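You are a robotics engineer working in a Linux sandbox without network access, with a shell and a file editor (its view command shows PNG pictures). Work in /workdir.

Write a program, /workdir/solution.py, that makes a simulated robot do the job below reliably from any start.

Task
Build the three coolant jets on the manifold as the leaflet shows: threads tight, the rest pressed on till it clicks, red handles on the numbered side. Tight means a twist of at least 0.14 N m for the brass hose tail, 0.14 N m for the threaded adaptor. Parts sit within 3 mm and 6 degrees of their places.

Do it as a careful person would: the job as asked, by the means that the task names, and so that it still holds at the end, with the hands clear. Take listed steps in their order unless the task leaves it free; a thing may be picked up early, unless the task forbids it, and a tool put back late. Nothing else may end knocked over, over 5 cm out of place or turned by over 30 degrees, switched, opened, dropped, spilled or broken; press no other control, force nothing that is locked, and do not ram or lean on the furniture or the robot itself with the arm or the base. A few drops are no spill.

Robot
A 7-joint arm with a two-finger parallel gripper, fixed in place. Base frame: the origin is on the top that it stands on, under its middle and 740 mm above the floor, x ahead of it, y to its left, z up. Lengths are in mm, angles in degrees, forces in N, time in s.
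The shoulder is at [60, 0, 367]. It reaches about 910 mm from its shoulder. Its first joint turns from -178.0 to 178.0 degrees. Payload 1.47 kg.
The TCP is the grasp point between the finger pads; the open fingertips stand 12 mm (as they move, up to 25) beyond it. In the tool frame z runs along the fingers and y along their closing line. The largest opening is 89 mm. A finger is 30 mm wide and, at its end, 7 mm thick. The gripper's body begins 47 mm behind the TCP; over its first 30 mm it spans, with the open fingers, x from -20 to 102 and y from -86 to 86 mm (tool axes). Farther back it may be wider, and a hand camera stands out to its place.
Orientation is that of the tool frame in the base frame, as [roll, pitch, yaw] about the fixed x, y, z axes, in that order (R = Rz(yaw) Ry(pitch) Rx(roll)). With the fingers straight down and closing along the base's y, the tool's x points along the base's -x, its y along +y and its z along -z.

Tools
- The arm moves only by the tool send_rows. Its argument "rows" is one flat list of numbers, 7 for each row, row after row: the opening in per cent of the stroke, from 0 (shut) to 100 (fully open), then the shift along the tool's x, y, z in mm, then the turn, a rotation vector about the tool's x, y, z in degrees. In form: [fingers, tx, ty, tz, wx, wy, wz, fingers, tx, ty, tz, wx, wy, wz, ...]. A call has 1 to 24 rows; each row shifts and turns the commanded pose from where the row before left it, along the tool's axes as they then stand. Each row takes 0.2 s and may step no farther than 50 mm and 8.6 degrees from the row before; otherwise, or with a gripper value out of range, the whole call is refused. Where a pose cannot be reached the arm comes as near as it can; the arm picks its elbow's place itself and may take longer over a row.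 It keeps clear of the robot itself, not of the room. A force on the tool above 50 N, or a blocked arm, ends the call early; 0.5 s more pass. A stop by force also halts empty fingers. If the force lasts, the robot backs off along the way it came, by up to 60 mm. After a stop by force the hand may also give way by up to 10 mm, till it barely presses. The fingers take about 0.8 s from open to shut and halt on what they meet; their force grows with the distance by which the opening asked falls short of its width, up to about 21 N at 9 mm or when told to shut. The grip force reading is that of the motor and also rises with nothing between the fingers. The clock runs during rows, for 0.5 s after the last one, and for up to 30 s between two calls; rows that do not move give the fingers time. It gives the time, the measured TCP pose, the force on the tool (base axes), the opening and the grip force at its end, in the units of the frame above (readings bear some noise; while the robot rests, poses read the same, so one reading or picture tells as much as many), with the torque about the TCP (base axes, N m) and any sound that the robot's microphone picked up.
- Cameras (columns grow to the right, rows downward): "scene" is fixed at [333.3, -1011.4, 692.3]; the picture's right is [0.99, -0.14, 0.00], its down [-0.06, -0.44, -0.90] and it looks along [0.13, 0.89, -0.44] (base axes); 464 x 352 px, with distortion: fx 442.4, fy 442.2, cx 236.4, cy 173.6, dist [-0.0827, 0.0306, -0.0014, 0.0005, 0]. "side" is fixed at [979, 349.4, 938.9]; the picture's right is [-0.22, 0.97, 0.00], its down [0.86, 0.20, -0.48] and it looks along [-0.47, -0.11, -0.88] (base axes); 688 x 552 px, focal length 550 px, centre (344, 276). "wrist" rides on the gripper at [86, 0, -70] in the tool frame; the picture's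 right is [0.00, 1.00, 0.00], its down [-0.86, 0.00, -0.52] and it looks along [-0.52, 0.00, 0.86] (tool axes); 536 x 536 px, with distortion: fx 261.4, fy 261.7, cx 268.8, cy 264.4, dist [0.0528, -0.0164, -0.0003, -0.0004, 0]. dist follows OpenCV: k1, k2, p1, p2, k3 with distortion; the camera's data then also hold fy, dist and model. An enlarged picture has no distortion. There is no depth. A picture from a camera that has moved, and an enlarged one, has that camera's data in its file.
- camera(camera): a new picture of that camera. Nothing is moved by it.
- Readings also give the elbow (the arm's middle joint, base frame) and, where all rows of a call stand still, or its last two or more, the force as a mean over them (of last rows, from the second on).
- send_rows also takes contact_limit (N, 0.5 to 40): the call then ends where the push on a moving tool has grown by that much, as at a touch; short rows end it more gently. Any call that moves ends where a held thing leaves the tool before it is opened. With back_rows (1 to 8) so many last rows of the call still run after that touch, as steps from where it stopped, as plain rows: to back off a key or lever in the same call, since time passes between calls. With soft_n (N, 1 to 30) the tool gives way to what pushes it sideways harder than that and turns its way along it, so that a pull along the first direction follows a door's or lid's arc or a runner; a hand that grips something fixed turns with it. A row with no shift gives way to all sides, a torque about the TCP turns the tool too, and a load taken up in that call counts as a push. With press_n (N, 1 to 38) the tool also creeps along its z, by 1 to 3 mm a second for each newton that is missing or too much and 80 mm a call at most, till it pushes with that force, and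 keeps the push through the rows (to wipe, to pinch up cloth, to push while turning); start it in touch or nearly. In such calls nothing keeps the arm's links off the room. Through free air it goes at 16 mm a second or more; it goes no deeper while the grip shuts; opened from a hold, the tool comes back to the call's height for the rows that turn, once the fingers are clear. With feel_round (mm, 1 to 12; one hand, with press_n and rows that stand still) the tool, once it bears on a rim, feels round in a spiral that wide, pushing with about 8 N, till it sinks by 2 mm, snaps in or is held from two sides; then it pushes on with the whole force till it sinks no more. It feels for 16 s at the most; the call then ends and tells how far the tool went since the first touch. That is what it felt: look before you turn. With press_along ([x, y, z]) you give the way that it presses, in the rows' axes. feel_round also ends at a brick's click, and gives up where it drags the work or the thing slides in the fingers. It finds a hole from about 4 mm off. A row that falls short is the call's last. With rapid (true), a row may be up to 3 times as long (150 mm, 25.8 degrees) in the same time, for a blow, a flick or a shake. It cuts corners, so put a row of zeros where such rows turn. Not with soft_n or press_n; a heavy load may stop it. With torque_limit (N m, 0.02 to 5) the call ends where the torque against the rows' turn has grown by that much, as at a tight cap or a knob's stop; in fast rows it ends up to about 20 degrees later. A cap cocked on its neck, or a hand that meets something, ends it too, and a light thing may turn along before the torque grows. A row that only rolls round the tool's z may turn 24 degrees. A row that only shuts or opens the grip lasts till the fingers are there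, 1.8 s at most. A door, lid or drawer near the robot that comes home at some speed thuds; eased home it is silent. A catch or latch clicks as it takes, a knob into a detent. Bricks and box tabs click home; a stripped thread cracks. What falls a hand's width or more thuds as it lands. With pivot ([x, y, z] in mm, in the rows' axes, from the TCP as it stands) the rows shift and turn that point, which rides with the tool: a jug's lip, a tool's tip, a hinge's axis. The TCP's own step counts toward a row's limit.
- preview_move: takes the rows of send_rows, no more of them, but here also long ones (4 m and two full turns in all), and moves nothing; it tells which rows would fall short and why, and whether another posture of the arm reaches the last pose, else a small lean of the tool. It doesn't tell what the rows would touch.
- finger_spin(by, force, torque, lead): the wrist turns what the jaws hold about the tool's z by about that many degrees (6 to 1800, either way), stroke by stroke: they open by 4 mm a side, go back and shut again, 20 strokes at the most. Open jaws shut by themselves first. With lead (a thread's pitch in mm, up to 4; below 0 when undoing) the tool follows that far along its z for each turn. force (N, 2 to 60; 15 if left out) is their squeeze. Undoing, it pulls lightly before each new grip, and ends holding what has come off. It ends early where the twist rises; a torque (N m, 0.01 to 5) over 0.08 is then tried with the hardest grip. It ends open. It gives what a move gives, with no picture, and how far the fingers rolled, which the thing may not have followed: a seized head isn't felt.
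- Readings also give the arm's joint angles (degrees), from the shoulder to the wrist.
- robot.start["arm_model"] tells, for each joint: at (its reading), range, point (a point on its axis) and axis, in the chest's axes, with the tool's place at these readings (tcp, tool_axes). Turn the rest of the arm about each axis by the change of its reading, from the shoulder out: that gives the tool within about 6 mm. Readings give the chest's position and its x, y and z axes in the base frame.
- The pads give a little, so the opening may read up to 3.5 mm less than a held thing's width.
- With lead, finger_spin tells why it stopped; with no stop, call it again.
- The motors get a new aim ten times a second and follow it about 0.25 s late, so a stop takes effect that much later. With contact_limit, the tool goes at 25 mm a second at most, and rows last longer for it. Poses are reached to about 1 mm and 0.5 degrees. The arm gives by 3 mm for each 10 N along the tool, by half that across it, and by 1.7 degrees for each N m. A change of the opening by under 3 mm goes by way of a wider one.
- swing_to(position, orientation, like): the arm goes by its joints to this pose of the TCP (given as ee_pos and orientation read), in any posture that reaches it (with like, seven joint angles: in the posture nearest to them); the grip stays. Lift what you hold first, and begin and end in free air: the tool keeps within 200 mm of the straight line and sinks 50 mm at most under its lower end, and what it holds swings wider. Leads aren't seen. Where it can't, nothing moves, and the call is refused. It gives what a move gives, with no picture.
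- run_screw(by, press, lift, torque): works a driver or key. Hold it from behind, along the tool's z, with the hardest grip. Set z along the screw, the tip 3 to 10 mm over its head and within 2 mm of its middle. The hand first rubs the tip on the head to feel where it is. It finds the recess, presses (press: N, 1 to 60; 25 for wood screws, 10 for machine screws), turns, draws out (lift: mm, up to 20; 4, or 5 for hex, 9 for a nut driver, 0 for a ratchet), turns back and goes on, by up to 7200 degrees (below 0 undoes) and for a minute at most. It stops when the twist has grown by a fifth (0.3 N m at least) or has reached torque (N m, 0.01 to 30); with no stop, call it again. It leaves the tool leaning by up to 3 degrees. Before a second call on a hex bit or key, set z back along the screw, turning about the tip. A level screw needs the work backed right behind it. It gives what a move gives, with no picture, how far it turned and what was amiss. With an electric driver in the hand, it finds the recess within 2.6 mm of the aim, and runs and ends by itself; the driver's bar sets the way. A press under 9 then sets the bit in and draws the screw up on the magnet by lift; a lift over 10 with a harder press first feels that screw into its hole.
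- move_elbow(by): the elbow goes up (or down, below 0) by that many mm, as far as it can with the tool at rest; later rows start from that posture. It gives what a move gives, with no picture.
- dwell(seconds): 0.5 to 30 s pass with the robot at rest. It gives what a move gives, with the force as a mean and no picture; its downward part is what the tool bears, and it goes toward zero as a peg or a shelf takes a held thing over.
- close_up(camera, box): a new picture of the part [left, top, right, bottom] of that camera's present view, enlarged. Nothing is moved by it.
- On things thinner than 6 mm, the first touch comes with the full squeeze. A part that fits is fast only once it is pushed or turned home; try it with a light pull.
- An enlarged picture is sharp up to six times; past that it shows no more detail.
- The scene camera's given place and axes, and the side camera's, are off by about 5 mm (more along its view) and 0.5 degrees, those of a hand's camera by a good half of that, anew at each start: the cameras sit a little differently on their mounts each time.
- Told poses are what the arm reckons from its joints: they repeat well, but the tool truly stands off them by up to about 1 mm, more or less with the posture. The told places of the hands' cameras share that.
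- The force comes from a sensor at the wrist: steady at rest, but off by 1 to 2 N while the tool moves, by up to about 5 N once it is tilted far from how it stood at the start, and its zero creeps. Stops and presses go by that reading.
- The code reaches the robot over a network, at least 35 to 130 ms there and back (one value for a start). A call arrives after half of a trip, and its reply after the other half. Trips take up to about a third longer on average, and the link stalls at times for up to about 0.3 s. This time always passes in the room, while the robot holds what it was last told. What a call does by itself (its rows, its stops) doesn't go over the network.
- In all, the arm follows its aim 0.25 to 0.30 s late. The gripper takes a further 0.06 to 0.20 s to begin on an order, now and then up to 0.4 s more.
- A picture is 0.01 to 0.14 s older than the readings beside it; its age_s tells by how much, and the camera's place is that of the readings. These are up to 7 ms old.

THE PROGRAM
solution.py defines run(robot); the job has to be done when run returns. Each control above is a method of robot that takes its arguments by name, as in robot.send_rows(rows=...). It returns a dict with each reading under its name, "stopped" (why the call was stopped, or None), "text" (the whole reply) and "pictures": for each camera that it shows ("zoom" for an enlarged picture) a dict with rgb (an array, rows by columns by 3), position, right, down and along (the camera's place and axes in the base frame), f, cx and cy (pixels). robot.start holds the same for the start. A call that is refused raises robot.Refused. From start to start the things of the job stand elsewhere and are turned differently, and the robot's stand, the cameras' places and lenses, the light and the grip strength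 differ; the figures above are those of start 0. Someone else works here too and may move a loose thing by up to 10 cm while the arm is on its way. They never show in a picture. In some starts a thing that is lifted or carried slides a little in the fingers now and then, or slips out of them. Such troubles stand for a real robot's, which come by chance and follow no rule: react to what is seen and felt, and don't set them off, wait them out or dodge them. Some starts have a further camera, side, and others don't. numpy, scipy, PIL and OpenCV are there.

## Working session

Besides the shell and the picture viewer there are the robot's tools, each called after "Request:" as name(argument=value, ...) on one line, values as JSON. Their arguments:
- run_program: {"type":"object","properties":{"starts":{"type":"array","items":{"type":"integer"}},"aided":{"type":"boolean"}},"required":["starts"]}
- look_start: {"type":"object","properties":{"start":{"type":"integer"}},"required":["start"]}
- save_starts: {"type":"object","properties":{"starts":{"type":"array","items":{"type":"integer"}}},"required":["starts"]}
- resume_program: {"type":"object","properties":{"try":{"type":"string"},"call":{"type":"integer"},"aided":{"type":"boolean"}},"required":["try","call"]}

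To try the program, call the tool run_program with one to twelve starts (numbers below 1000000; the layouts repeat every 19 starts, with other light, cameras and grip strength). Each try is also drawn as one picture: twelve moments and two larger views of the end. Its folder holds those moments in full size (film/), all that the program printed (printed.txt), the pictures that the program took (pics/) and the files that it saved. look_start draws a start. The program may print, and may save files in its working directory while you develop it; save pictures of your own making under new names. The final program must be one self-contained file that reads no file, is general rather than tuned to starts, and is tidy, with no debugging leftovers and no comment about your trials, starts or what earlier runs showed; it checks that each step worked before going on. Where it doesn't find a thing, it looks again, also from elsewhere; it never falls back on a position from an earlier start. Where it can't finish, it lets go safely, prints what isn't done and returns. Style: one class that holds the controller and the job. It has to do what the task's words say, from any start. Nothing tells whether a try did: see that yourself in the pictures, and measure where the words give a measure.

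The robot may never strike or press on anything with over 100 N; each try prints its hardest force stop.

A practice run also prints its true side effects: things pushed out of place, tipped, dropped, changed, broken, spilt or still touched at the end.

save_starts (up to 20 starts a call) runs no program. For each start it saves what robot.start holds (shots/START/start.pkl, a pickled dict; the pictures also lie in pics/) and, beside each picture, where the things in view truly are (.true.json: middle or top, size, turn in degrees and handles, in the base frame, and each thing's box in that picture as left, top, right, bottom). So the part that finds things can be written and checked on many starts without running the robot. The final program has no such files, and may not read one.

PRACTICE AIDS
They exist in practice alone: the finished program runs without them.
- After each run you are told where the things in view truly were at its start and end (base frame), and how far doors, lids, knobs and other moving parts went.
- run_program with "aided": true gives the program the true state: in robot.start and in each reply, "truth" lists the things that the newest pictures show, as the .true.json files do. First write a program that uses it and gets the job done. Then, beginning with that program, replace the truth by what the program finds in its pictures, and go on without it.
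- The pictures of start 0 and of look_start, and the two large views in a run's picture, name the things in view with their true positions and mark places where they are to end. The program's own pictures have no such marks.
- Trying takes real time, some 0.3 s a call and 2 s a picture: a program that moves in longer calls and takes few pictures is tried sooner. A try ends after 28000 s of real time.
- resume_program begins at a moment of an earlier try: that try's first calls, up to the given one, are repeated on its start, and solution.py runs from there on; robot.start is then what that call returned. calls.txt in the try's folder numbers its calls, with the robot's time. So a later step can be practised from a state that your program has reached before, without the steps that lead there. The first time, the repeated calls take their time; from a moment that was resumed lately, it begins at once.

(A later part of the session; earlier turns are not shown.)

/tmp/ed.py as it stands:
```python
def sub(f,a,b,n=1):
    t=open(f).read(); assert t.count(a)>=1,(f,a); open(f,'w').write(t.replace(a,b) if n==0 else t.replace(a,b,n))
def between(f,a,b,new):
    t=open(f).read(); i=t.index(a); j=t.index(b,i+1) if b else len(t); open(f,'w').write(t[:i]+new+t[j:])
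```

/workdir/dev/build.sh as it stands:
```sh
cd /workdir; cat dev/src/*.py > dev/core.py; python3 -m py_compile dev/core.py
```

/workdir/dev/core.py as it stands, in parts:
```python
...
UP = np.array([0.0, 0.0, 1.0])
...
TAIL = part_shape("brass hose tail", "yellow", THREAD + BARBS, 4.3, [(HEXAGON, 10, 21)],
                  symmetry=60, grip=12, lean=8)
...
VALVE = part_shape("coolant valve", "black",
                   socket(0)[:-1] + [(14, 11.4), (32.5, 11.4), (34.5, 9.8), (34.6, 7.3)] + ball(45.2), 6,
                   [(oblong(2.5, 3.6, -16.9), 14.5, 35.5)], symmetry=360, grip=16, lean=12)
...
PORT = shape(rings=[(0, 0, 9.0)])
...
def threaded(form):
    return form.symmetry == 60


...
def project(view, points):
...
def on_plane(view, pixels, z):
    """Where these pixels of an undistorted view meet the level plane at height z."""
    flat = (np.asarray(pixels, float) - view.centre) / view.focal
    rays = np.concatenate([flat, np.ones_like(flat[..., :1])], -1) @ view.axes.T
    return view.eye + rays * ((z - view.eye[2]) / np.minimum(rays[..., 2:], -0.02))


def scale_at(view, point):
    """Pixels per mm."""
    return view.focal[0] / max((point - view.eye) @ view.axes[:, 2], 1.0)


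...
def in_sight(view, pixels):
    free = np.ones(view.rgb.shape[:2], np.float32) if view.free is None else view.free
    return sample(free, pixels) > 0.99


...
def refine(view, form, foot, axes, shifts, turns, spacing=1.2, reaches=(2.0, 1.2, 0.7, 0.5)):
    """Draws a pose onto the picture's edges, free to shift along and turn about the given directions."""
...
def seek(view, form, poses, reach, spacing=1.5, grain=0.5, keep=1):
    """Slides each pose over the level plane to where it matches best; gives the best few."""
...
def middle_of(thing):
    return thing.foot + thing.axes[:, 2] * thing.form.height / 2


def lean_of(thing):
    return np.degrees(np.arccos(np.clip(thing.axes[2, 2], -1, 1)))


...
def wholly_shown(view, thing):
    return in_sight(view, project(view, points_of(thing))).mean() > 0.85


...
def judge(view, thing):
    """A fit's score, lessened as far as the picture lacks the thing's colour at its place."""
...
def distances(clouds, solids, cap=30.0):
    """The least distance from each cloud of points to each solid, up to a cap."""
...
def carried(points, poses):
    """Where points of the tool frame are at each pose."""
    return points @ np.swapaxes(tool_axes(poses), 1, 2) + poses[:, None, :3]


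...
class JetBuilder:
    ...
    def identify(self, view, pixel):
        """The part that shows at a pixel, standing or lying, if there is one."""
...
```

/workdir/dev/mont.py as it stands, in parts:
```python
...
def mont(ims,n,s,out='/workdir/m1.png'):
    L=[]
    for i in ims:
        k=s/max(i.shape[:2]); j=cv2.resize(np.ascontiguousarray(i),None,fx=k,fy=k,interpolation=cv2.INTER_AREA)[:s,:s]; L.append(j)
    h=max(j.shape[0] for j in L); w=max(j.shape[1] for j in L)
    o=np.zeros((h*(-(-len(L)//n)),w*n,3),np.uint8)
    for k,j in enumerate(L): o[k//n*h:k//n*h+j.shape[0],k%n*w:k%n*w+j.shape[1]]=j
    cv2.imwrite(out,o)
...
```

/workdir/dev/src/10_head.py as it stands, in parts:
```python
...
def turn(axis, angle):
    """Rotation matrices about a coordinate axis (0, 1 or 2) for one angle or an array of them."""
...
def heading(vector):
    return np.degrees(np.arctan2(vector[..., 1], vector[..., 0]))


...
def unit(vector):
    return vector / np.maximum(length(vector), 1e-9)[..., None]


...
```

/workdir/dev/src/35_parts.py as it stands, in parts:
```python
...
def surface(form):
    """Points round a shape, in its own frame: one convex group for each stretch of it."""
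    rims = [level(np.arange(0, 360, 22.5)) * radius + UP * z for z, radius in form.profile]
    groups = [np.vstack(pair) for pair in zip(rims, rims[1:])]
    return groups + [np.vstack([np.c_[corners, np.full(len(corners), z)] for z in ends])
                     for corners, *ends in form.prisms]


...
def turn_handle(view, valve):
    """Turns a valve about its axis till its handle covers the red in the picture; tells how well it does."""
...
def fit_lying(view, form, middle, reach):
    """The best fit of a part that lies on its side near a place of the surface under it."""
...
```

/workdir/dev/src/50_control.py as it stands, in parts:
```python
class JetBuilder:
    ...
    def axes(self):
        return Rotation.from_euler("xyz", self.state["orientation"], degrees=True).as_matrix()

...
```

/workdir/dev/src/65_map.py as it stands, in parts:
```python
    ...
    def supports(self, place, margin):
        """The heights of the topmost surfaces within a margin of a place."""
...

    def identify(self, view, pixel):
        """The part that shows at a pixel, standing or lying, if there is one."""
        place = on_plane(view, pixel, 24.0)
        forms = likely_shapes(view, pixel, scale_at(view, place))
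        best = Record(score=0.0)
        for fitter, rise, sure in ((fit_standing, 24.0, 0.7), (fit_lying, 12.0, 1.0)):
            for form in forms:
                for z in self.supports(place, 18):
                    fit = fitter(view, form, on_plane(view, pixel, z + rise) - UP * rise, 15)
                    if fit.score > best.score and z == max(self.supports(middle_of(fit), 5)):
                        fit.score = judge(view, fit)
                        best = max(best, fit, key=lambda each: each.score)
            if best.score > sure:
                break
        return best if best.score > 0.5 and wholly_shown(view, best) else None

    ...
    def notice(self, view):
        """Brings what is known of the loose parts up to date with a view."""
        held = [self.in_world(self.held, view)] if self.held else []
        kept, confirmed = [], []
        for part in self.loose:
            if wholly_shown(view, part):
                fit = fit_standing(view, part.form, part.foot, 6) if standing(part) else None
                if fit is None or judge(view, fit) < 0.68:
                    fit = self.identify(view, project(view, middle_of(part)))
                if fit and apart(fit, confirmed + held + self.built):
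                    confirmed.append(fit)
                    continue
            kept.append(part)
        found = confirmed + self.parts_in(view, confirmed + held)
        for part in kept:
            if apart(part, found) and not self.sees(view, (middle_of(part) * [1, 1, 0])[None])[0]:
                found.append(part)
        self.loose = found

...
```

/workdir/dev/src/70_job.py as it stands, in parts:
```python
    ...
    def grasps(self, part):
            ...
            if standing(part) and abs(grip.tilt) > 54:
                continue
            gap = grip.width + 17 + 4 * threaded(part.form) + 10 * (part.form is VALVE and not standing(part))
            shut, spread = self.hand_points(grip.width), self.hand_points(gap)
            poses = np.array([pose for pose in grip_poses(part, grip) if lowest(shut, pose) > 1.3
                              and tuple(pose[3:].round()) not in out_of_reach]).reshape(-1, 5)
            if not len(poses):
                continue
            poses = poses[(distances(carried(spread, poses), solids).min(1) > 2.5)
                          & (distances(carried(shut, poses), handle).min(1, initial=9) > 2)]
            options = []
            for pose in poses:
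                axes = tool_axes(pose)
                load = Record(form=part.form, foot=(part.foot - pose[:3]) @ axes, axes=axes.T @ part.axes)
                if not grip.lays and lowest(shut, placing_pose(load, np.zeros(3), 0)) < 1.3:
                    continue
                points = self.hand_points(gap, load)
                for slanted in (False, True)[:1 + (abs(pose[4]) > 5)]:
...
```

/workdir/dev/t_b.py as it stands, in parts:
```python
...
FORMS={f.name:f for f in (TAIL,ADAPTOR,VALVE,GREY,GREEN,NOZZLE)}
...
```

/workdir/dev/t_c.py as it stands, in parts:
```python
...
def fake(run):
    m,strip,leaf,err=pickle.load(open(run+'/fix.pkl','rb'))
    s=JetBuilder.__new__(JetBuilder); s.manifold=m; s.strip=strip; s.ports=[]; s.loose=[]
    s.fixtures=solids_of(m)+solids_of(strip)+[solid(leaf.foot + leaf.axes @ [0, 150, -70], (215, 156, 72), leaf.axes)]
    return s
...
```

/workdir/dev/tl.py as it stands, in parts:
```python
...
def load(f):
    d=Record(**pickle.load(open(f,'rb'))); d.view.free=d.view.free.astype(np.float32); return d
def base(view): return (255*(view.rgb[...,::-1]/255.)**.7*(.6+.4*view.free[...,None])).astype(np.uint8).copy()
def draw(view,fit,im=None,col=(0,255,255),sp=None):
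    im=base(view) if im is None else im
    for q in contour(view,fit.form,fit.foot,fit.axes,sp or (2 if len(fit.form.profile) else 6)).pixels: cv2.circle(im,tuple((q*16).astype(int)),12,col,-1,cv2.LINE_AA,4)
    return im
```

View /workdir/m1.png

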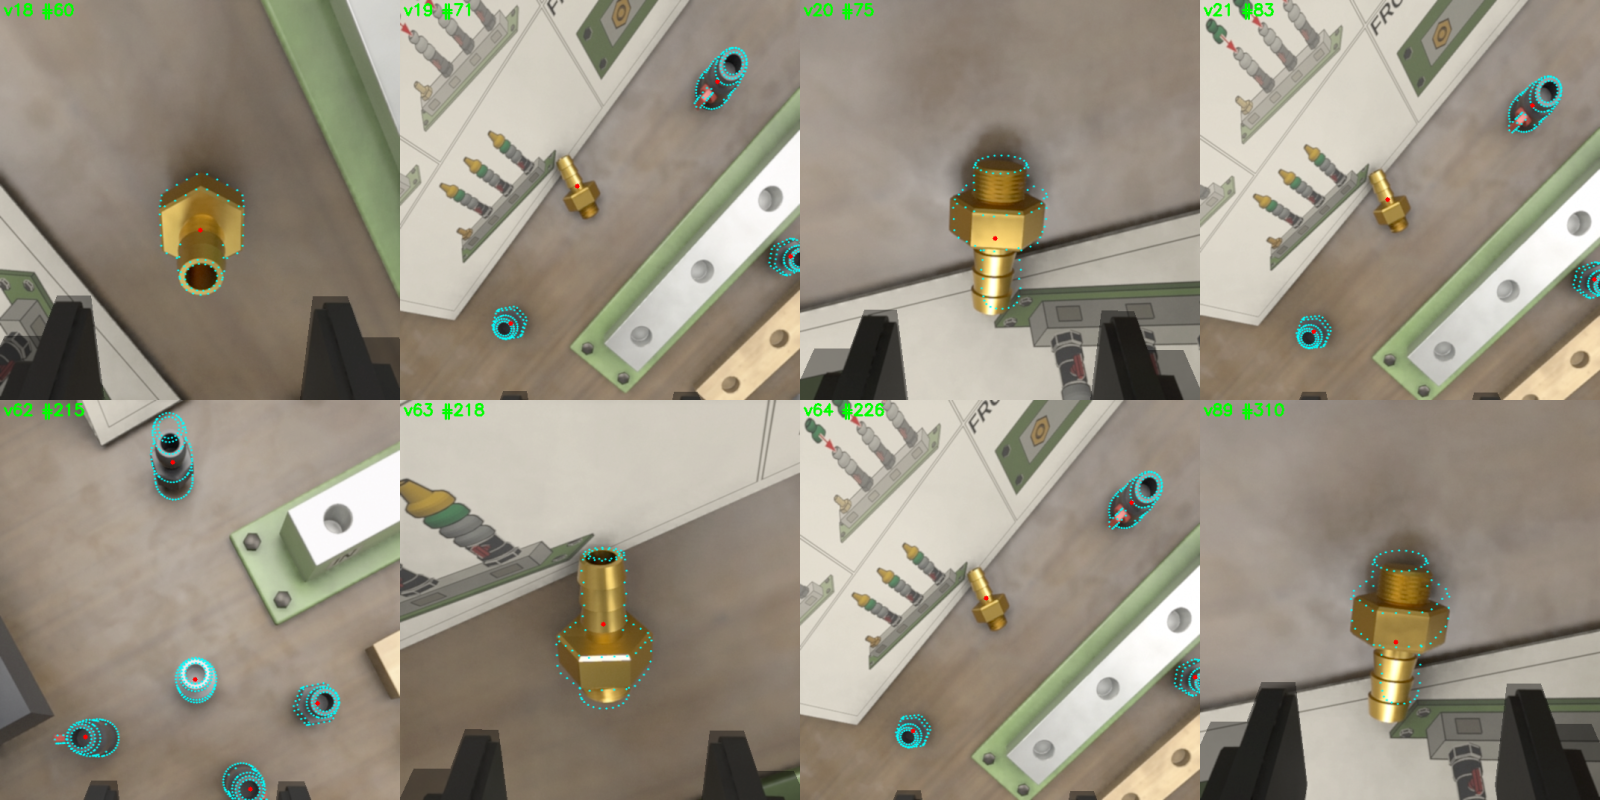

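```bash
cd /workdir/dev; cat > t_l.py <<'EOF'
# all recorded views with a lying part: identify at its true pixel
from t_c import *
import os
def cases():
    if os.path.exists('/tmp/lying.pkl'): return pickle.load(open('/tmp/lying.pkl','rb'))
    out=[]
    for f in sorted(glob.glob('/workdir/runs/0[12]*/v*.pkl')):
        try: d=load(f)
        except Exception as e: continue
        v=d.view
        if getattr(d,'held',None) or not os.path.exists(os.path.dirname(f)+'/fix.pkl'): continue
        for t in d.truth or []:
            if t['name'] in FORMS and t['tilt']>25 and t['centre'][2]<30:
                c=np.array(t['centre'],float); q=project(v,c); m=26*scale_at(v,c)
                if (c-v.eye)@v.axes[:,2]>30 and q.min()>m and q.max()<536-m and in_sight(v,q[None])[0]: out.append((f,t))
    pickle.dump(out,open('/tmp/lying.pkl','wb')); return out
if __name__=='__main__':
    C=cases(); print(len(C)); ims=[]; t0=time.time()
    for f,t in C:
        d=load(f); v=d.view; s=fake(os.path.dirname(f)); c=np.array(t['centre'],float); px=project(v,c); sc=scale_at(v,c)
        p=s.identify(v,px)
        print(f[14:-4],t['name'][-8:],'sc %.1f'%sc,'tilt',t['tilt'],p and (p.form.name[-8:],round(p.score,2),(middle_of(p)-c).round(1).tolist(),round(lean_of(p))))
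        if p is None or p.score<.62 or len(sys.argv)>1:
            im=base(v)
            if p: draw(v,p,im)
            h=int(45*sc); x,y=px.astype(int); ims.append(cv2.resize(cv2.copyMakeBorder(im,h,h,h,h,0)[y:y+2*h,x:x+2*h],(260,260)))
    print((time.time()-t0)/len(C))
    if ims: mont(ims[:24],6,260)
EOF
python3 t_l.py
```

```text
88
011_start27/v001 ose tail sc 1.3 tilt 95 ('ose tail', 0.73, [-0.9, -0.3, 0.8], 92)
011_start27/v004 ose tail sc 0.9 tilt 95 ('ose tail', 0.67, [0.7, -0.6, 0.5], 94)
011_start27/v008 ose tail sc 1.2 tilt 95 ('ose tail', 0.7, [0.7, 1.2, 0.6], 97)
011_start27/v009 ose tail sc 1.2 tilt 95 ('w nozzle', 0.71, [4.6, 4.2, -1.6], 102)
014_start27/v001 ose tail sc 1.3 tilt 95 ('ose tail', 0.72, [-1.2, -0.5, 0.9], 92)
014_start27/v006 ose tail sc 0.9 tilt 95 ('ose tail', 0.66, [0.3, 1.0, 0.7], 93)
014_start27/v007 ose tail sc 1.3 tilt 95 ('ose tail', 0.67, [1.5, 0.5, 0.8], 94)
014_start27/v009 ose tail sc 1.2 tilt 95 ('ose tail', 0.69, [2.0, 1.1, 0.6], 97)
014_start27/v011 ose tail sc 1.2 tilt 95 ('w nozzle', 0.68, [5.5, 2.3, -2.1], 104)
014_start27/v012 ose tail sc 1.5 tilt 95 ('ose tail', 0.7, [0.7, -0.4, 0.4], 95)
014_start27/v013 ose tail sc 4.4 tilt 95 ('ose tail', 0.59, [1.3, 0.3, 0.8], 94)
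014_start27/v015 ose tail sc 4.3 tilt 95 ('ose tail', 0.56, [0.8, 1.0, 0.3], 94)
014_start27/v016 ose tail sc 1.6 tilt 95 ('ose tail', 0.78, [0.3, -0.4, 0.7], 96)
014_start27/v017 ose tail sc 4.2 tilt 95 ('ose tail', 0.83, [-0.2, -0.2, 0.4], 93)
016_start38/v028  adaptor sc 1.6 tilt 95 (' adaptor', 0.75, [0.6, -1.3, 0.7], 92)
016_start38/v029  adaptor sc 1.4 tilt 95 (' adaptor', 0.7, [0.3, -0.8, 0.8], 94)
016_start50/v013 ose tail sc 1.7 tilt 95 ('ose tail', 0.62, [-1.3, -0.8, 0.7], 93)
016_start50/v014 ose tail sc 4.1 tilt 95 ('ose tail', 0.73, [-0.1, -0.9, 0.7], 93)
016_start51/v069 se piece sc 1.8 tilt 98 ('se piece', 0.83, [0.6, -0.1, -0.1], 96)
016_start51/v070 se piece sc 3.9 tilt 98 ('se piece', 0.77, [0.6, 0.7, -0.2], 97)
016_start51/v073 se piece sc 4.3 tilt 98 ('se piece', 0.84, [-0.3, -0.4, -0.3], 98)
016_start51/v074 se piece sc 4.3 tilt 98 ('se piece', 0.9, [0.4, -0.5, -0.4], 100)
020_start60/v023  adaptor sc 1.5 tilt 95 (' adaptor', 0.59, [-0.1, -0.3, 0.7], 92)
020_start60/v024  adaptor sc 4.4 tilt 95 (' adaptor', 0.73, [-0.1, -0.9, 0.9], 94)
020_start60/v026  adaptor sc 4.3 tilt 95 (' adaptor', 0.73, [-0.2, -0.1, 0.7], 94)
020_start60/v027  adaptor sc 4.3 tilt 95 (' adaptor', 0.78, [-0.4, 0.2, 1.3], 95)
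021_start65/v001 ose tail sc 1.3 tilt 95 ('ose tail', 0.74, [2.6, 0.4, 0.9], 94)
021_start65/v006 ose tail sc 0.9 tilt 95 ('ose tail', 0.7, [0.8, 0.6, 0.6], 93)
021_start65/v007 ose tail sc 1.3 tilt 95 ('ose tail', 0.7, [0.7, 0.6, 0.9], 94)
021_start65/v009 ose tail sc 1.2 tilt 95 ('ose tail', 0.65, [0.9, 0.6, 0.2], 96)
021_start65/v011 ose tail sc 1.2 tilt 95 ('w nozzle', 0.68, [4.4, 2.2, -2.2], 104)
021_start65/v012 ose tail sc 1.5 tilt 95 ('ose tail', 0.74, [-0.6, 0.0, 0.4], 95)
021_start65/v013 ose tail sc 4.3 tilt 95 None
021_start65/v015 ose tail sc 4.2 tilt 95 ('ose tail', 0.66, [0.2, 0.1, 0.4], 93)
021_start65/v048 se piece sc 1.8 tilt 90 ('se piece', 0.88, [0.2, 0.3, 0.0], 96)
021_start65/v052 se piece sc 4.1 tilt 90 ('se piece', 0.87, [0.0, -0.5, -0.1], 92)
021_start65/v063 se piece sc 1.7 tilt 98 ('se piece', 0.86, [0.2, 0.2, -0.2], 97)
021_start65/v069 se piece sc 4.4 tilt 98 ('se piece', 0.89, [0.4, 0.6, -0.3], 98)
021_start65/v071 se piece sc 4.3 tilt 98 ('se piece', 0.85, [0.1, -0.8, -0.4], 98)
021_start65/v085 w nozzle sc 1.6 tilt 107 ('w nozzle', 0.93, [-0.1, 0.6, 2.4], 92)
021_start65/v086 w nozzle sc 4.2 tilt 107 ('w nozzle', 0.85, [0.1, -0.0, -0.2], 105)
029_start101/v019 ose tail sc 1.7 tilt 74 ('w nozzle', 0.58, [0.6, 4.5, 0.7], 79)
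029_start101/v020 ose tail sc 4.3 tilt 74 None
029_start101/v021 ose tail sc 1.7 tilt 74 ('ose tail', 0.58, [-1.5, -0.4, 1.1], 79)
029_start101/v022 ose tail sc 1.3 tilt 74 ('w nozzle', 0.51, [-0.1, 1.1, -3.2], 95)
029_start101/v028 ose tail sc 1.3 tilt 74 ('w nozzle', 0.62, [-1.1, 3.1, -2.3], 91)
029_start101/v029 ose tail sc 1.4 tilt 74 ('ose tail', 0.52, [-9.8, -14.3, 8.3], 0)
029_start101/v030 ose tail sc 1.4 tilt 74 ('w nozzle', 0.53, [-0.7, 0.1, -3.5], 97)
029_start101/v031 ose tail sc 1.4 tilt 74 ('ose tail', 0.5, [-9.4, -14.2, 8.3], 0)
029_start101/v035 ose tail sc 1.7 tilt 74 ('ose tail', 0.69, [-1.3, -0.2, -0.5], 81)
029_start101/v051 ose tail sc 1.6 tilt 74 None
029_start101/v053 ose tail sc 1.5 tilt 74 ('w nozzle', 0.58, [-1.1, -0.0, -3.2], 95)
029_start101/v057 ose tail sc 1.4 tilt 74 ('ose tail', 0.52, [-10.2, -13.7, 8.3], 0)
029_start101/v059 ose tail sc 1.4 tilt 74 None
029_start101/v060 ose tail sc 1.5 tilt 74 ('w nozzle', 0.54, [-0.1, 0.6, -3.5], 97)
029_start101/v061 ose tail sc 1.4 tilt 74 ('ose tail', 0.61, [-0.3, -1.3, 0.3], 80)
029_start101/v063 ose tail sc 4.5 tilt 74 None
029_start101/v064 ose tail sc 1.7 tilt 74 ('w nozzle', 0.59, [0.9, 4.3, -0.0], 82)
029_start101/v065 ose tail sc 1.3 tilt 74 None
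029_start101/v068 ose tail sc 1.4 tilt 74 None
029_start101/v071 ose tail sc 1.3 tilt 74 ('w nozzle', 0.66, [1.0, 4.2, -0.3], 83)
029_start101/v072 ose tail sc 1.5 tilt 74 ('w nozzle', 0.57, [-0.8, 0.0, -3.7], 97)
029_start101/v073 ose tail sc 1.4 tilt 74 ('ose tail', 0.51, [-9.7, -13.5, 8.3], 0)
029_start101/v077 ose tail sc 1.7 tilt 74 None
029_start101/v088 ose tail sc 1.9 tilt 74 ('ose tail', 0.59, [-1.8, -2.4, -2.1], 90)
029_start101/v089 ose tail sc 4.4 tilt 74 None
029_start101/v090 ose tail sc 1.6 tilt 74 ('ose tail', 0.57, [-1.0, 0.5, 1.3], 79)
029_start101/v091 ose tail sc 4.3 tilt 74 None
029_start101/v092 ose tail sc 1.7 tilt 74 ('w nozzle', 0.59, [0.3, 5.1, 0.4], 81)
029_start101/v093 ose tail sc 1.3 tilt 74 ('w nozzle', 0.5, [0.1, 0.8, -3.2], 95)
029_start101/v100 ose tail sc 1.3 tilt 74 ('w nozzle', 0.67, [2.3, 4.6, 0.3], 81)
029_start101/v102 ose tail sc 1.1 tilt 74 None
029_start101/v107 ose tail sc 1.7 tilt 74 ('w nozzle', 0.65, [0.7, 4.6, 0.4], 81)
029_start101/v115 ose tail sc 1.9 tilt 74 ('ose tail', 0.59, [-1.7, -2.4, -2.1], 90)
029_start101/v116 ose tail sc 4.4 tilt 74 None
029_start101/v117 ose tail sc 1.6 tilt 74 ('ose tail', 0.58, [-0.8, 0.4, 1.1], 79)
029_start101/v118 ose tail sc 4.3 tilt 74 None
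029_start101/v119 ose tail sc 1.7 tilt 74 ('ose tail', 0.59, [-1.3, 0.1, 1.2], 79)
029_start101/v120 ose tail sc 1.3 tilt 74 None
029_start101/v127 ose tail sc 1.3 tilt 74 ('ose tail', 0.61, [0.3, -1.8, -0.6], 88)
029_start101/v129 ose tail sc 1.1 tilt 74 None
029_start101/v134 ose tail sc 1.7 tilt 74 None
029_start101/v143 ose tail sc 1.9 tilt 74 ('ose tail', 0.59, [-1.7, -2.2, -2.2], 90)
029_start101/v144 ose tail sc 4.4 tilt 74 None
029_start101/v145 ose tail sc 1.6 tilt 74 ('ose tail', 0.57, [-0.8, 0.2, 1.3], 79)
029_start101/v147 ose tail sc 4.3 tilt 74 None
029_start101/v148 ose tail sc 1.7 tilt 74 ('ose tail', 0.65, [-0.8, -1.9, -0.2], 85)
029_start101/v149 ose tail sc 4.3 tilt 74 None
0.32877146384932776
```

```bash
cd /workdir/dev; cat > /tmp/e2.py <<'EOF'
import sys; sys.path.insert(0,'/tmp')
from ed import *
f='/workdir/dev/src/35_parts.py'
between(f,'def fit_lying(view, form, middle, reach):',None,'''def fit_lying(view, form, middle, reach):
    """The best fit of a part that lies on its side near a place of the surface under it, or is propped up there."""
    def resting(fit):
        lowest = (np.vstack(surface(form)[:len(form.profile)]) @ fit.axes[2]).min() + fit.foot[2]
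        at = middle_of(fit)
        fit.foot = fit.foot + on_plane(view, project(view, at), at[2] - lowest + middle[2]) - at
        return fit

    def lying(at, yaw, lean, roll):
        axes = turn(2, yaw) @ turn(1, lean) @ turn(2, roll)
        return resting(Record(form=form, foot=at - axes[:, 2] * form.height / 2, axes=axes)).foot, axes

    poses = [lying(middle + UP * 12, yaw, LYING_LEAN, 30) for yaw in range(0, 360, 15)]
    fits = []
    for rough in seek(view, form, poses, reach, spacing=2, grain=0.9, keep=3):
        poses = [lying(middle_of(rough), heading(rough.axes[:, 2]) + by, lean, roll) for by in (-6, 6)
                 for lean in (LYING_LEAN, 78, 60, 115) for roll in (30, 0)[:1 + threaded(form)]]
        fit = seek(view, form, poses, 6, spacing=2, grain=0.7)[0]
        for reaches in ((2.5, 1.5), (1.2, 0.8), (0.7, 0.5)):
            turns = [UP, unit(np.cross(UP, fit.axes[:, 2]))] + [fit.axes[:, 2]] * bool(form.symmetry)
            fit = resting(refine(view, form, fit.foot, fit.axes, np.eye(3)[:2], turns, reaches=reaches))
            if form is VALVE and reaches[0] > 2:
                turn_handle(view, fit)
        fits.append(fit)
    return max(fits, key=lambda fit: fit.score)
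''')
EOF
python3 /tmp/e2.py; sh build.sh; python3 t_l.py | cut -c5- | sed 's/start//; s/ose tail/tail/g' | awk '{printf "%s%s", $0, (NR%2?" | ":"\n")}'
```

```text
 | 27/v001 tail sc 1.3 tilt 95 ('tail', 0.73, [-0.8, -0.3, 0.7], 92)
27/v004 tail sc 0.9 tilt 95 ('tail', 0.67, [0.7, -0.6, 0.3], 94) | 27/v008 tail sc 1.2 tilt 95 ('tail', 0.7, [0.7, 1.2, 0.6], 98)
27/v009 tail sc 1.2 tilt 95 ('w nozzle', 0.71, [4.6, 4.2, -1.6], 101) | 27/v001 tail sc 1.3 tilt 95 ('tail', 0.72, [-1.2, -0.5, 0.9], 92)
27/v006 tail sc 0.9 tilt 95 ('tail', 0.66, [0.3, 1.0, 0.7], 93) | 27/v007 tail sc 1.3 tilt 95 ('tail', 0.68, [1.2, 0.6, 0.8], 95)
27/v009 tail sc 1.2 tilt 95 ('tail', 0.66, [0.6, -0.7, 0.3], 107) | 27/v011 tail sc 1.2 tilt 95 ('w nozzle', 0.67, [5.4, 2.2, -2.2], 104)
27/v012 tail sc 1.5 tilt 95 ('tail', 0.71, [0.9, 0.1, 0.9], 91) | 27/v013 tail sc 4.4 tilt 95 ('tail', 0.58, [1.3, 0.3, 0.9], 94)
27/v015 tail sc 4.3 tilt 95 ('tail', 0.78, [0.6, 0.2, 0.6], 93) | 27/v016 tail sc 1.6 tilt 95 ('tail', 0.79, [0.3, -0.4, 0.7], 96)
27/v017 tail sc 4.2 tilt 95 ('tail', 0.83, [-0.2, -0.2, 0.4], 93) | 38/v028  adaptor sc 1.6 tilt 95 (' adaptor', 0.75, [0.6, -1.3, 0.6], 92)
38/v029  adaptor sc 1.4 tilt 95 (' adaptor', 0.7, [0.3, -0.8, 0.8], 94) | 50/v013 tail sc 1.7 tilt 95 ('tail', 0.75, [-0.7, -0.1, 0.9], 93)
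50/v014 tail sc 4.1 tilt 95 ('tail', 0.76, [-0.1, -0.8, 0.5], 93) | 51/v069 se piece sc 1.8 tilt 98 ('se piece', 0.84, [0.6, -0.1, -0.2], 96)
51/v070 se piece sc 3.9 tilt 98 ('se piece', 0.77, [0.5, 0.8, -0.3], 97) | 51/v073 se piece sc 4.3 tilt 98 ('se piece', 0.83, [-0.3, -0.4, -0.4], 98)
51/v074 se piece sc 4.3 tilt 98 ('se piece', 0.9, [0.3, -0.5, -0.5], 100) | 60/v023  adaptor sc 1.5 tilt 95 (' adaptor', 0.59, [-0.1, -0.3, 0.7], 92)
60/v024  adaptor sc 4.4 tilt 95 (' adaptor', 0.73, [-0.1, -0.9, 0.9], 94) | 60/v026  adaptor sc 4.3 tilt 95 (' adaptor', 0.53, [-0.2, -1.1, 0.7], 96)
60/v027  adaptor sc 4.3 tilt 95 (' adaptor', 0.69, [-0.3, -0.2, 1.3], 93) | 65/v001 tail sc 1.3 tilt 95 ('tail', 0.74, [2.6, 0.4, 0.9], 94)
65/v006 tail sc 0.9 tilt 95 ('tail', 0.7, [0.8, 0.6, 0.6], 93) | 65/v007 tail sc 1.3 tilt 95 ('tail', 0.59, [-0.5, 1.4, 1.6], 94)
65/v009 tail sc 1.2 tilt 95 ('tail', 0.63, [-0.5, -0.9, 0.2], 107) | 65/v011 tail sc 1.2 tilt 95 ('w nozzle', 0.7, [3.3, 3.2, -2.0], 103)
65/v012 tail sc 1.5 tilt 95 ('tail', 0.76, [-0.6, -0.0, 0.7], 93) | 65/v013 tail sc 4.3 tilt 95 None
65/v015 tail sc 4.2 tilt 95 ('tail', 0.84, [-0.0, -0.1, 0.3], 94) | 65/v048 se piece sc 1.8 tilt 90 ('se piece', 0.88, [0.3, 0.3, -0.1], 97)
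65/v052 se piece sc 4.1 tilt 90 ('se piece', 0.87, [0.0, -0.5, -0.2], 92) | 65/v063 se piece sc 1.7 tilt 98 ('se piece', 0.86, [0.3, 0.2, -0.3], 97)
65/v069 se piece sc 4.4 tilt 98 ('se piece', 0.9, [0.6, 0.5, 0.0], 95) | 65/v071 se piece sc 4.3 tilt 98 ('se piece', 0.84, [0.2, -0.9, -0.5], 98)
65/v085 w nozzle sc 1.6 tilt 107 ('w nozzle', 0.93, [-0.1, 0.6, 2.3], 92) | 65/v086 w nozzle sc 4.2 tilt 107 ('w nozzle', 0.88, [0.1, 0.1, -0.2], 108)
101/v019 tail sc 1.7 tilt 74 ('tail', 0.71, [-0.7, -0.2, 1.5], 77) | 101/v020 tail sc 4.3 tilt 74 ('tail', 0.71, [0.3, 0.4, 0.3], 76)
101/v021 tail sc 1.7 tilt 74 ('tail', 0.72, [-0.6, -0.5, 1.3], 78) | 101/v022 tail sc 1.3 tilt 74 ('tail', 0.58, [-0.2, -0.4, 2.6], 72)
101/v028 tail sc 1.3 tilt 74 ('w nozzle', 0.68, [0.4, 4.0, -0.4], 83) | 101/v029 tail sc 1.4 tilt 74 ('tail', 0.64, [-1.4, -0.8, 2.2], 76)
101/v030 tail sc 1.4 tilt 74 ('tail', 0.65, [-0.3, -0.9, 2.6], 73) | 101/v031 tail sc 1.4 tilt 74 ('tail', 0.64, [-1.7, -0.6, 2.1], 76)
101/v035 tail sc 1.7 tilt 74 ('w nozzle', 0.65, [0.7, 5.0, 0.5], 80) | 101/v051 tail sc 1.6 tilt 74 None
101/v053 tail sc 1.5 tilt 74 ('tail', 0.64, [-0.9, -0.8, 2.5], 73) | 101/v057 tail sc 1.4 tilt 74 ('tail', 0.65, [-1.4, -0.4, 0.8], 76)
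101/v059 tail sc 1.4 tilt 74 ('tail', 0.68, [-0.2, -0.4, 1.6], 78) | 101/v060 tail sc 1.5 tilt 74 ('tail', 0.64, [0.0, -0.4, 2.3], 73)
101/v061 tail sc 1.4 tilt 74 ('tail', 0.64, [-1.4, -0.6, 2.0], 77) | 101/v063 tail sc 4.5 tilt 74 ('tail', 0.78, [-0.2, -0.9, 0.8], 73)
101/v064 tail sc 1.7 tilt 74 ('tail', 0.72, [-0.4, 0.0, 1.2], 78) | 101/v065 tail sc 1.3 tilt 74 ('tail', 0.58, [0.1, -0.3, 2.7], 72)
101/v068 tail sc 1.4 tilt 74 ('w nozzle', 0.63, [0.4, 5.2, 1.5], 76) | 101/v071 tail sc 1.3 tilt 74 ('tail', 0.68, [-0.2, 0.1, 1.3], 79)
101/v072 tail sc 1.5 tilt 74 ('tail', 0.65, [-0.4, -1.1, 2.6], 73) | 101/v073 tail sc 1.4 tilt 74 ('tail', 0.62, [-1.1, -0.0, 2.4], 75)
101/v077 tail sc 1.7 tilt 74 ('tail', 0.59, [0.3, -0.6, 0.7], 82) | 101/v088 tail sc 1.9 tilt 74 ('w nozzle', 0.7, [0.1, 3.7, -1.3], 87)
101/v089 tail sc 4.4 tilt 74 ('tail', 0.67, [-0.1, 0.4, 0.7], 77) | 101/v090 tail sc 1.6 tilt 74 ('tail', 0.72, [0.0, 0.4, 1.4], 77)
101/v091 tail sc 4.3 tilt 74 ('tail', 0.72, [-0.0, 0.4, 0.3], 76) | 101/v092 tail sc 1.7 tilt 74 ('tail', 0.7, [0.1, -0.1, 1.2], 78)
101/v093 tail sc 1.3 tilt 74 ('tail', 0.6, [0.1, -0.4, 1.8], 73) | 101/v100 tail sc 1.3 tilt 74 ('tail', 0.68, [0.9, 0.3, 1.0], 79)
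101/v102 tail sc 1.1 tilt 74 ('tail', 0.6, [0.4, -1.0, 2.6], 73) | 101/v107 tail sc 1.7 tilt 74 ('w nozzle', 0.64, [0.7, 4.8, 0.4], 80)
101/v115 tail sc 1.9 tilt 74 ('w nozzle', 0.7, [0.4, 3.7, -1.3], 86) | 101/v116 tail sc 4.4 tilt 74 ('tail', 0.67, [0.0, -0.0, 0.7], 77)
101/v117 tail sc 1.6 tilt 74 ('tail', 0.72, [0.1, 0.3, 1.2], 78) | 101/v118 tail sc 4.3 tilt 74 ('tail', 0.73, [-0.0, -0.3, 1.5], 72)
101/v119 tail sc 1.7 tilt 74 ('tail', 0.72, [-0.3, 0.0, 1.2], 78) | 101/v120 tail sc 1.3 tilt 74 ('tail', 0.58, [-0.1, -0.6, 1.7], 73)
101/v127 tail sc 1.3 tilt 74 ('tail', 0.67, [1.0, 0.0, 1.3], 79) | 101/v129 tail sc 1.1 tilt 74 ('tail', 0.61, [0.6, -1.6, 2.7], 73)
101/v134 tail sc 1.7 tilt 74 ('tail', 0.63, [-0.1, -1.6, 0.9], 81) | 101/v143 tail sc 1.9 tilt 74 ('w nozzle', 0.7, [0.3, 4.0, -1.3], 86)
101/v144 tail sc 4.4 tilt 74 ('tail', 0.7, [-0.0, 0.1, 0.6], 77) | 101/v145 tail sc 1.6 tilt 74 ('tail', 0.71, [0.2, 0.2, 1.3], 78)
101/v147 tail sc 4.3 tilt 74 ('tail', 0.73, [0.5, 0.4, 0.3], 77) | 101/v148 tail sc 1.7 tilt 74 ('tail', 0.71, [-0.3, -0.5, 1.2], 78)
101/v149 tail sc 4.3 tilt 74 ('tail', 0.69, [-0.2, -0.3, 1.7], 72) | 320615421641956
```

View /workdir/m1.png

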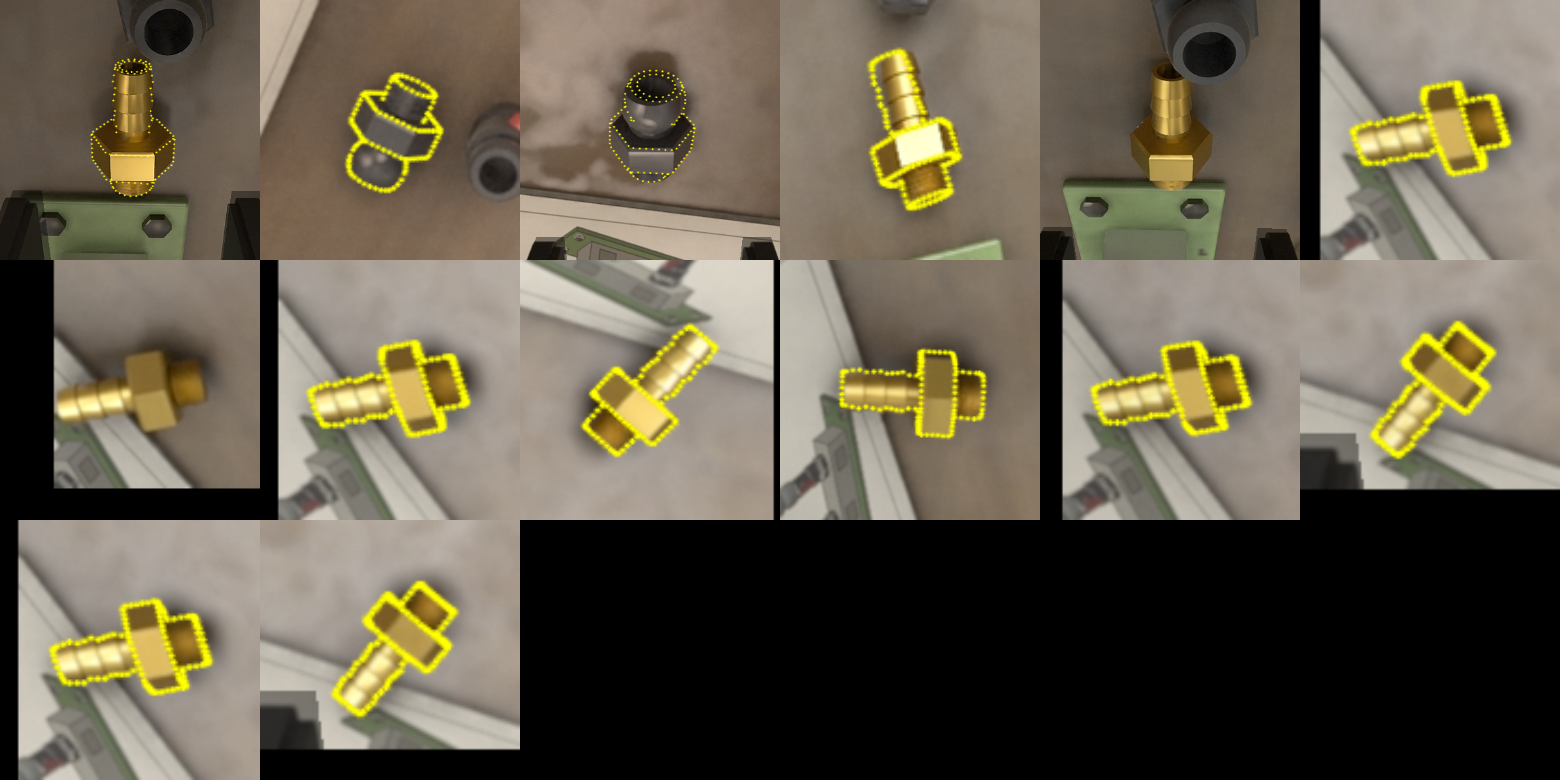

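```bash
cd /workdir/dev; cat > /tmp/e3.py <<'EOF'
import sys; sys.path.insert(0,'/tmp')
from ed import *
f='/workdir/dev/src/65_map.py'
sub(f,'''    def identify(self, view, pixel):
        """The part that shows at a pixel, standing or lying, if there is one."""''','''    def identify(self, view, pixel, expected=None):
        """The part that shows at a pixel, standing or lying, if there is one; an expected shape may show faintly."""''')
sub(f,"        return best if best.score > 0.5 and wholly_shown(view, best) else None","        return best if best.score > (0.38 if best.form is expected else 0.5) and wholly_shown(view, best) else None")
sub(f,"        best = Record(score=0.0)\n","        best = Record(form=PORT, score=0.0)\n")
sub(f,"fit = self.identify(view, project(view, middle_of(part)))","fit = self.identify(view, project(view, middle_of(part)), part.form)")
f='/workdir/dev/src/70_job.py'
sub(f,'''            poses = poses[(distances(carried(spread, poses), solids).min(1) > 2.5)
''','''            poses = poses[(distances(carried(spread, poses), solids).min(1) > 2.5)
''')
EOF
python3 /tmp/e3.py; sh build.sh; sed -i 's/p=s.identify(v,px)/p=s.identify(v,px,FORMS[t["name"]])/' t_l.py; cat > /tmp/t1.py <<'EOF'
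import sys; sys.path.insert(0,'/workdir/dev')
from t_l import *
for f,t in cases():
    if not f.endswith(('65/v013.pkl','101/v051.pkl')): continue
    d=load(f); v=d.view; s=fake(os.path.dirname(f)); c=np.array(t['centre'],float); px=project(v,c)
    p=s.identify(v,px,TAIL); print(f,p and (p.form.name,p.score,middle_of(p)-c))
    for z in s.supports(c,18):
        q=fit_lying(v,TAIL,on_plane(v,px,z+12)-UP*12,15); print(z,q.score,judge(v,q),middle_of(q)-c,s.supports(middle_of(q),5),wholly_shown(v,q))
EOF
python3 /tmp/t1.py; cat mc.py | head -60
```

```text
/workdir/runs/021_start65/v013.pkl ('brass hose tail', 0.46723011853224444, array([1.43, 1.74, 0.34]))
0.0 0.46723011853224444 0.46723011853224444 [1.43 1.74 0.34] [0.0] True
/workdir/runs/029_start101/v051.pkl None
0.0 0.40799218019743755 0.40799218019743755 [ 4.73 -5.99 -0.69] [0.0] True
# Monte-Carlo: a part lies somewhere; can fetch() end in a direct grip?
from mock import *
LEAN={TAIL.name:92,ADAPTOR.name:90,VALVE.name:93,GREY.name:90,GREEN.name:99.6,NOZZLE.name:106}
def lay(s,p,at,yaw,rng):
    p.axes=turn(2,yaw)@turn(1,LEAN[p.form.name])@turn(2,rng.choice([-31,211]) if p.form is VALVE else 30 if threaded(p.form) else 0)
    p.foot=at-p.axes[:,2]*p.form.height/2; p.foot[2]+=max(s.supports(at,0.1))-points_of(p)[:,2].min()
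class M(Mock):
    def left_at(s,pose):
        p=super().left_at(pose)
        return p
    def put_down(s,**k):
        super().put_down(**k); p=s.loose[-1]
        if not standing(p): lay(s,p,middle_of(p)*[1,1,0],heading(p.axes[:,2]),s.rng)
def trial(seed,show=False):
    rng=np.random.default_rng(seed); n=int(rng.integers(19)); s=M(n); s.rng=rng; s.notes=[]
    k=int(rng.integers(16)); steps=[(f,i) for f,ks in STEPS for i in ks]
    for f,i in steps[:k]:
        port=s.ports[i]; p=min((q for q in s.loose if q.form is f),key=lambda q:length(q.foot-port.place)); s.loose=[q for q in s.loose if q is not p]
        port.parts.append(Record(form=f,foot=s.seat(port,len(port.parts)),axes=s.manifold.axes))
    f,i=steps[k]; port=s.ports[i]; alike=sorted((q for q in s.loose if q.form is f),key=lambda q:length(q.foot-port.place)); p=alike[0]
    origin=p.foot.copy()
    for _ in range(200):
        at=(origin+(port.place-origin)*rng.choice([0,rng.random()])+rng.normal(0,25,3))*[1,1,0]; lay(s,p,at,rng.random()*360,rng)
        if distances(points_of(p)[None]+UP*.2,[b for b in s.obstacles(without=[p])]).min()>0.1 and len(s.supports(at,12))==1: break
    for q in alike[1:]: q.form=Record(**vars(q.form))
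    p.yaw=wrap(heading(p.axes[:,2])-s.bearing(at)); tag='%d L%d %s r%.0f rel%.0f man%s'%(seed,n,f.name[-10:],s.radius(at),p.yaw,s.on_manifold(middle_of(p)).round())
    if show: return s,port,f,p
    t=time.time()
    for k in range(2):
        try: s.fetch(port,f); r='OK'+'2'*k; break
        except Setback as e: r='FAIL '+e.args[0]; s.take_posture(s.bearing(s.manifold.foot))
    print(tag,r,'%.0fs'%(time.time()-t),[' '.join(x.split()[-4:-1]) for x in s.notes],flush=True)
if __name__=='__main__':
    for seed in (range(*map(int,sys.argv[1].split(':'))) if ':' in sys.argv[1] else map(int,sys.argv[1:])): trial(seed)
```

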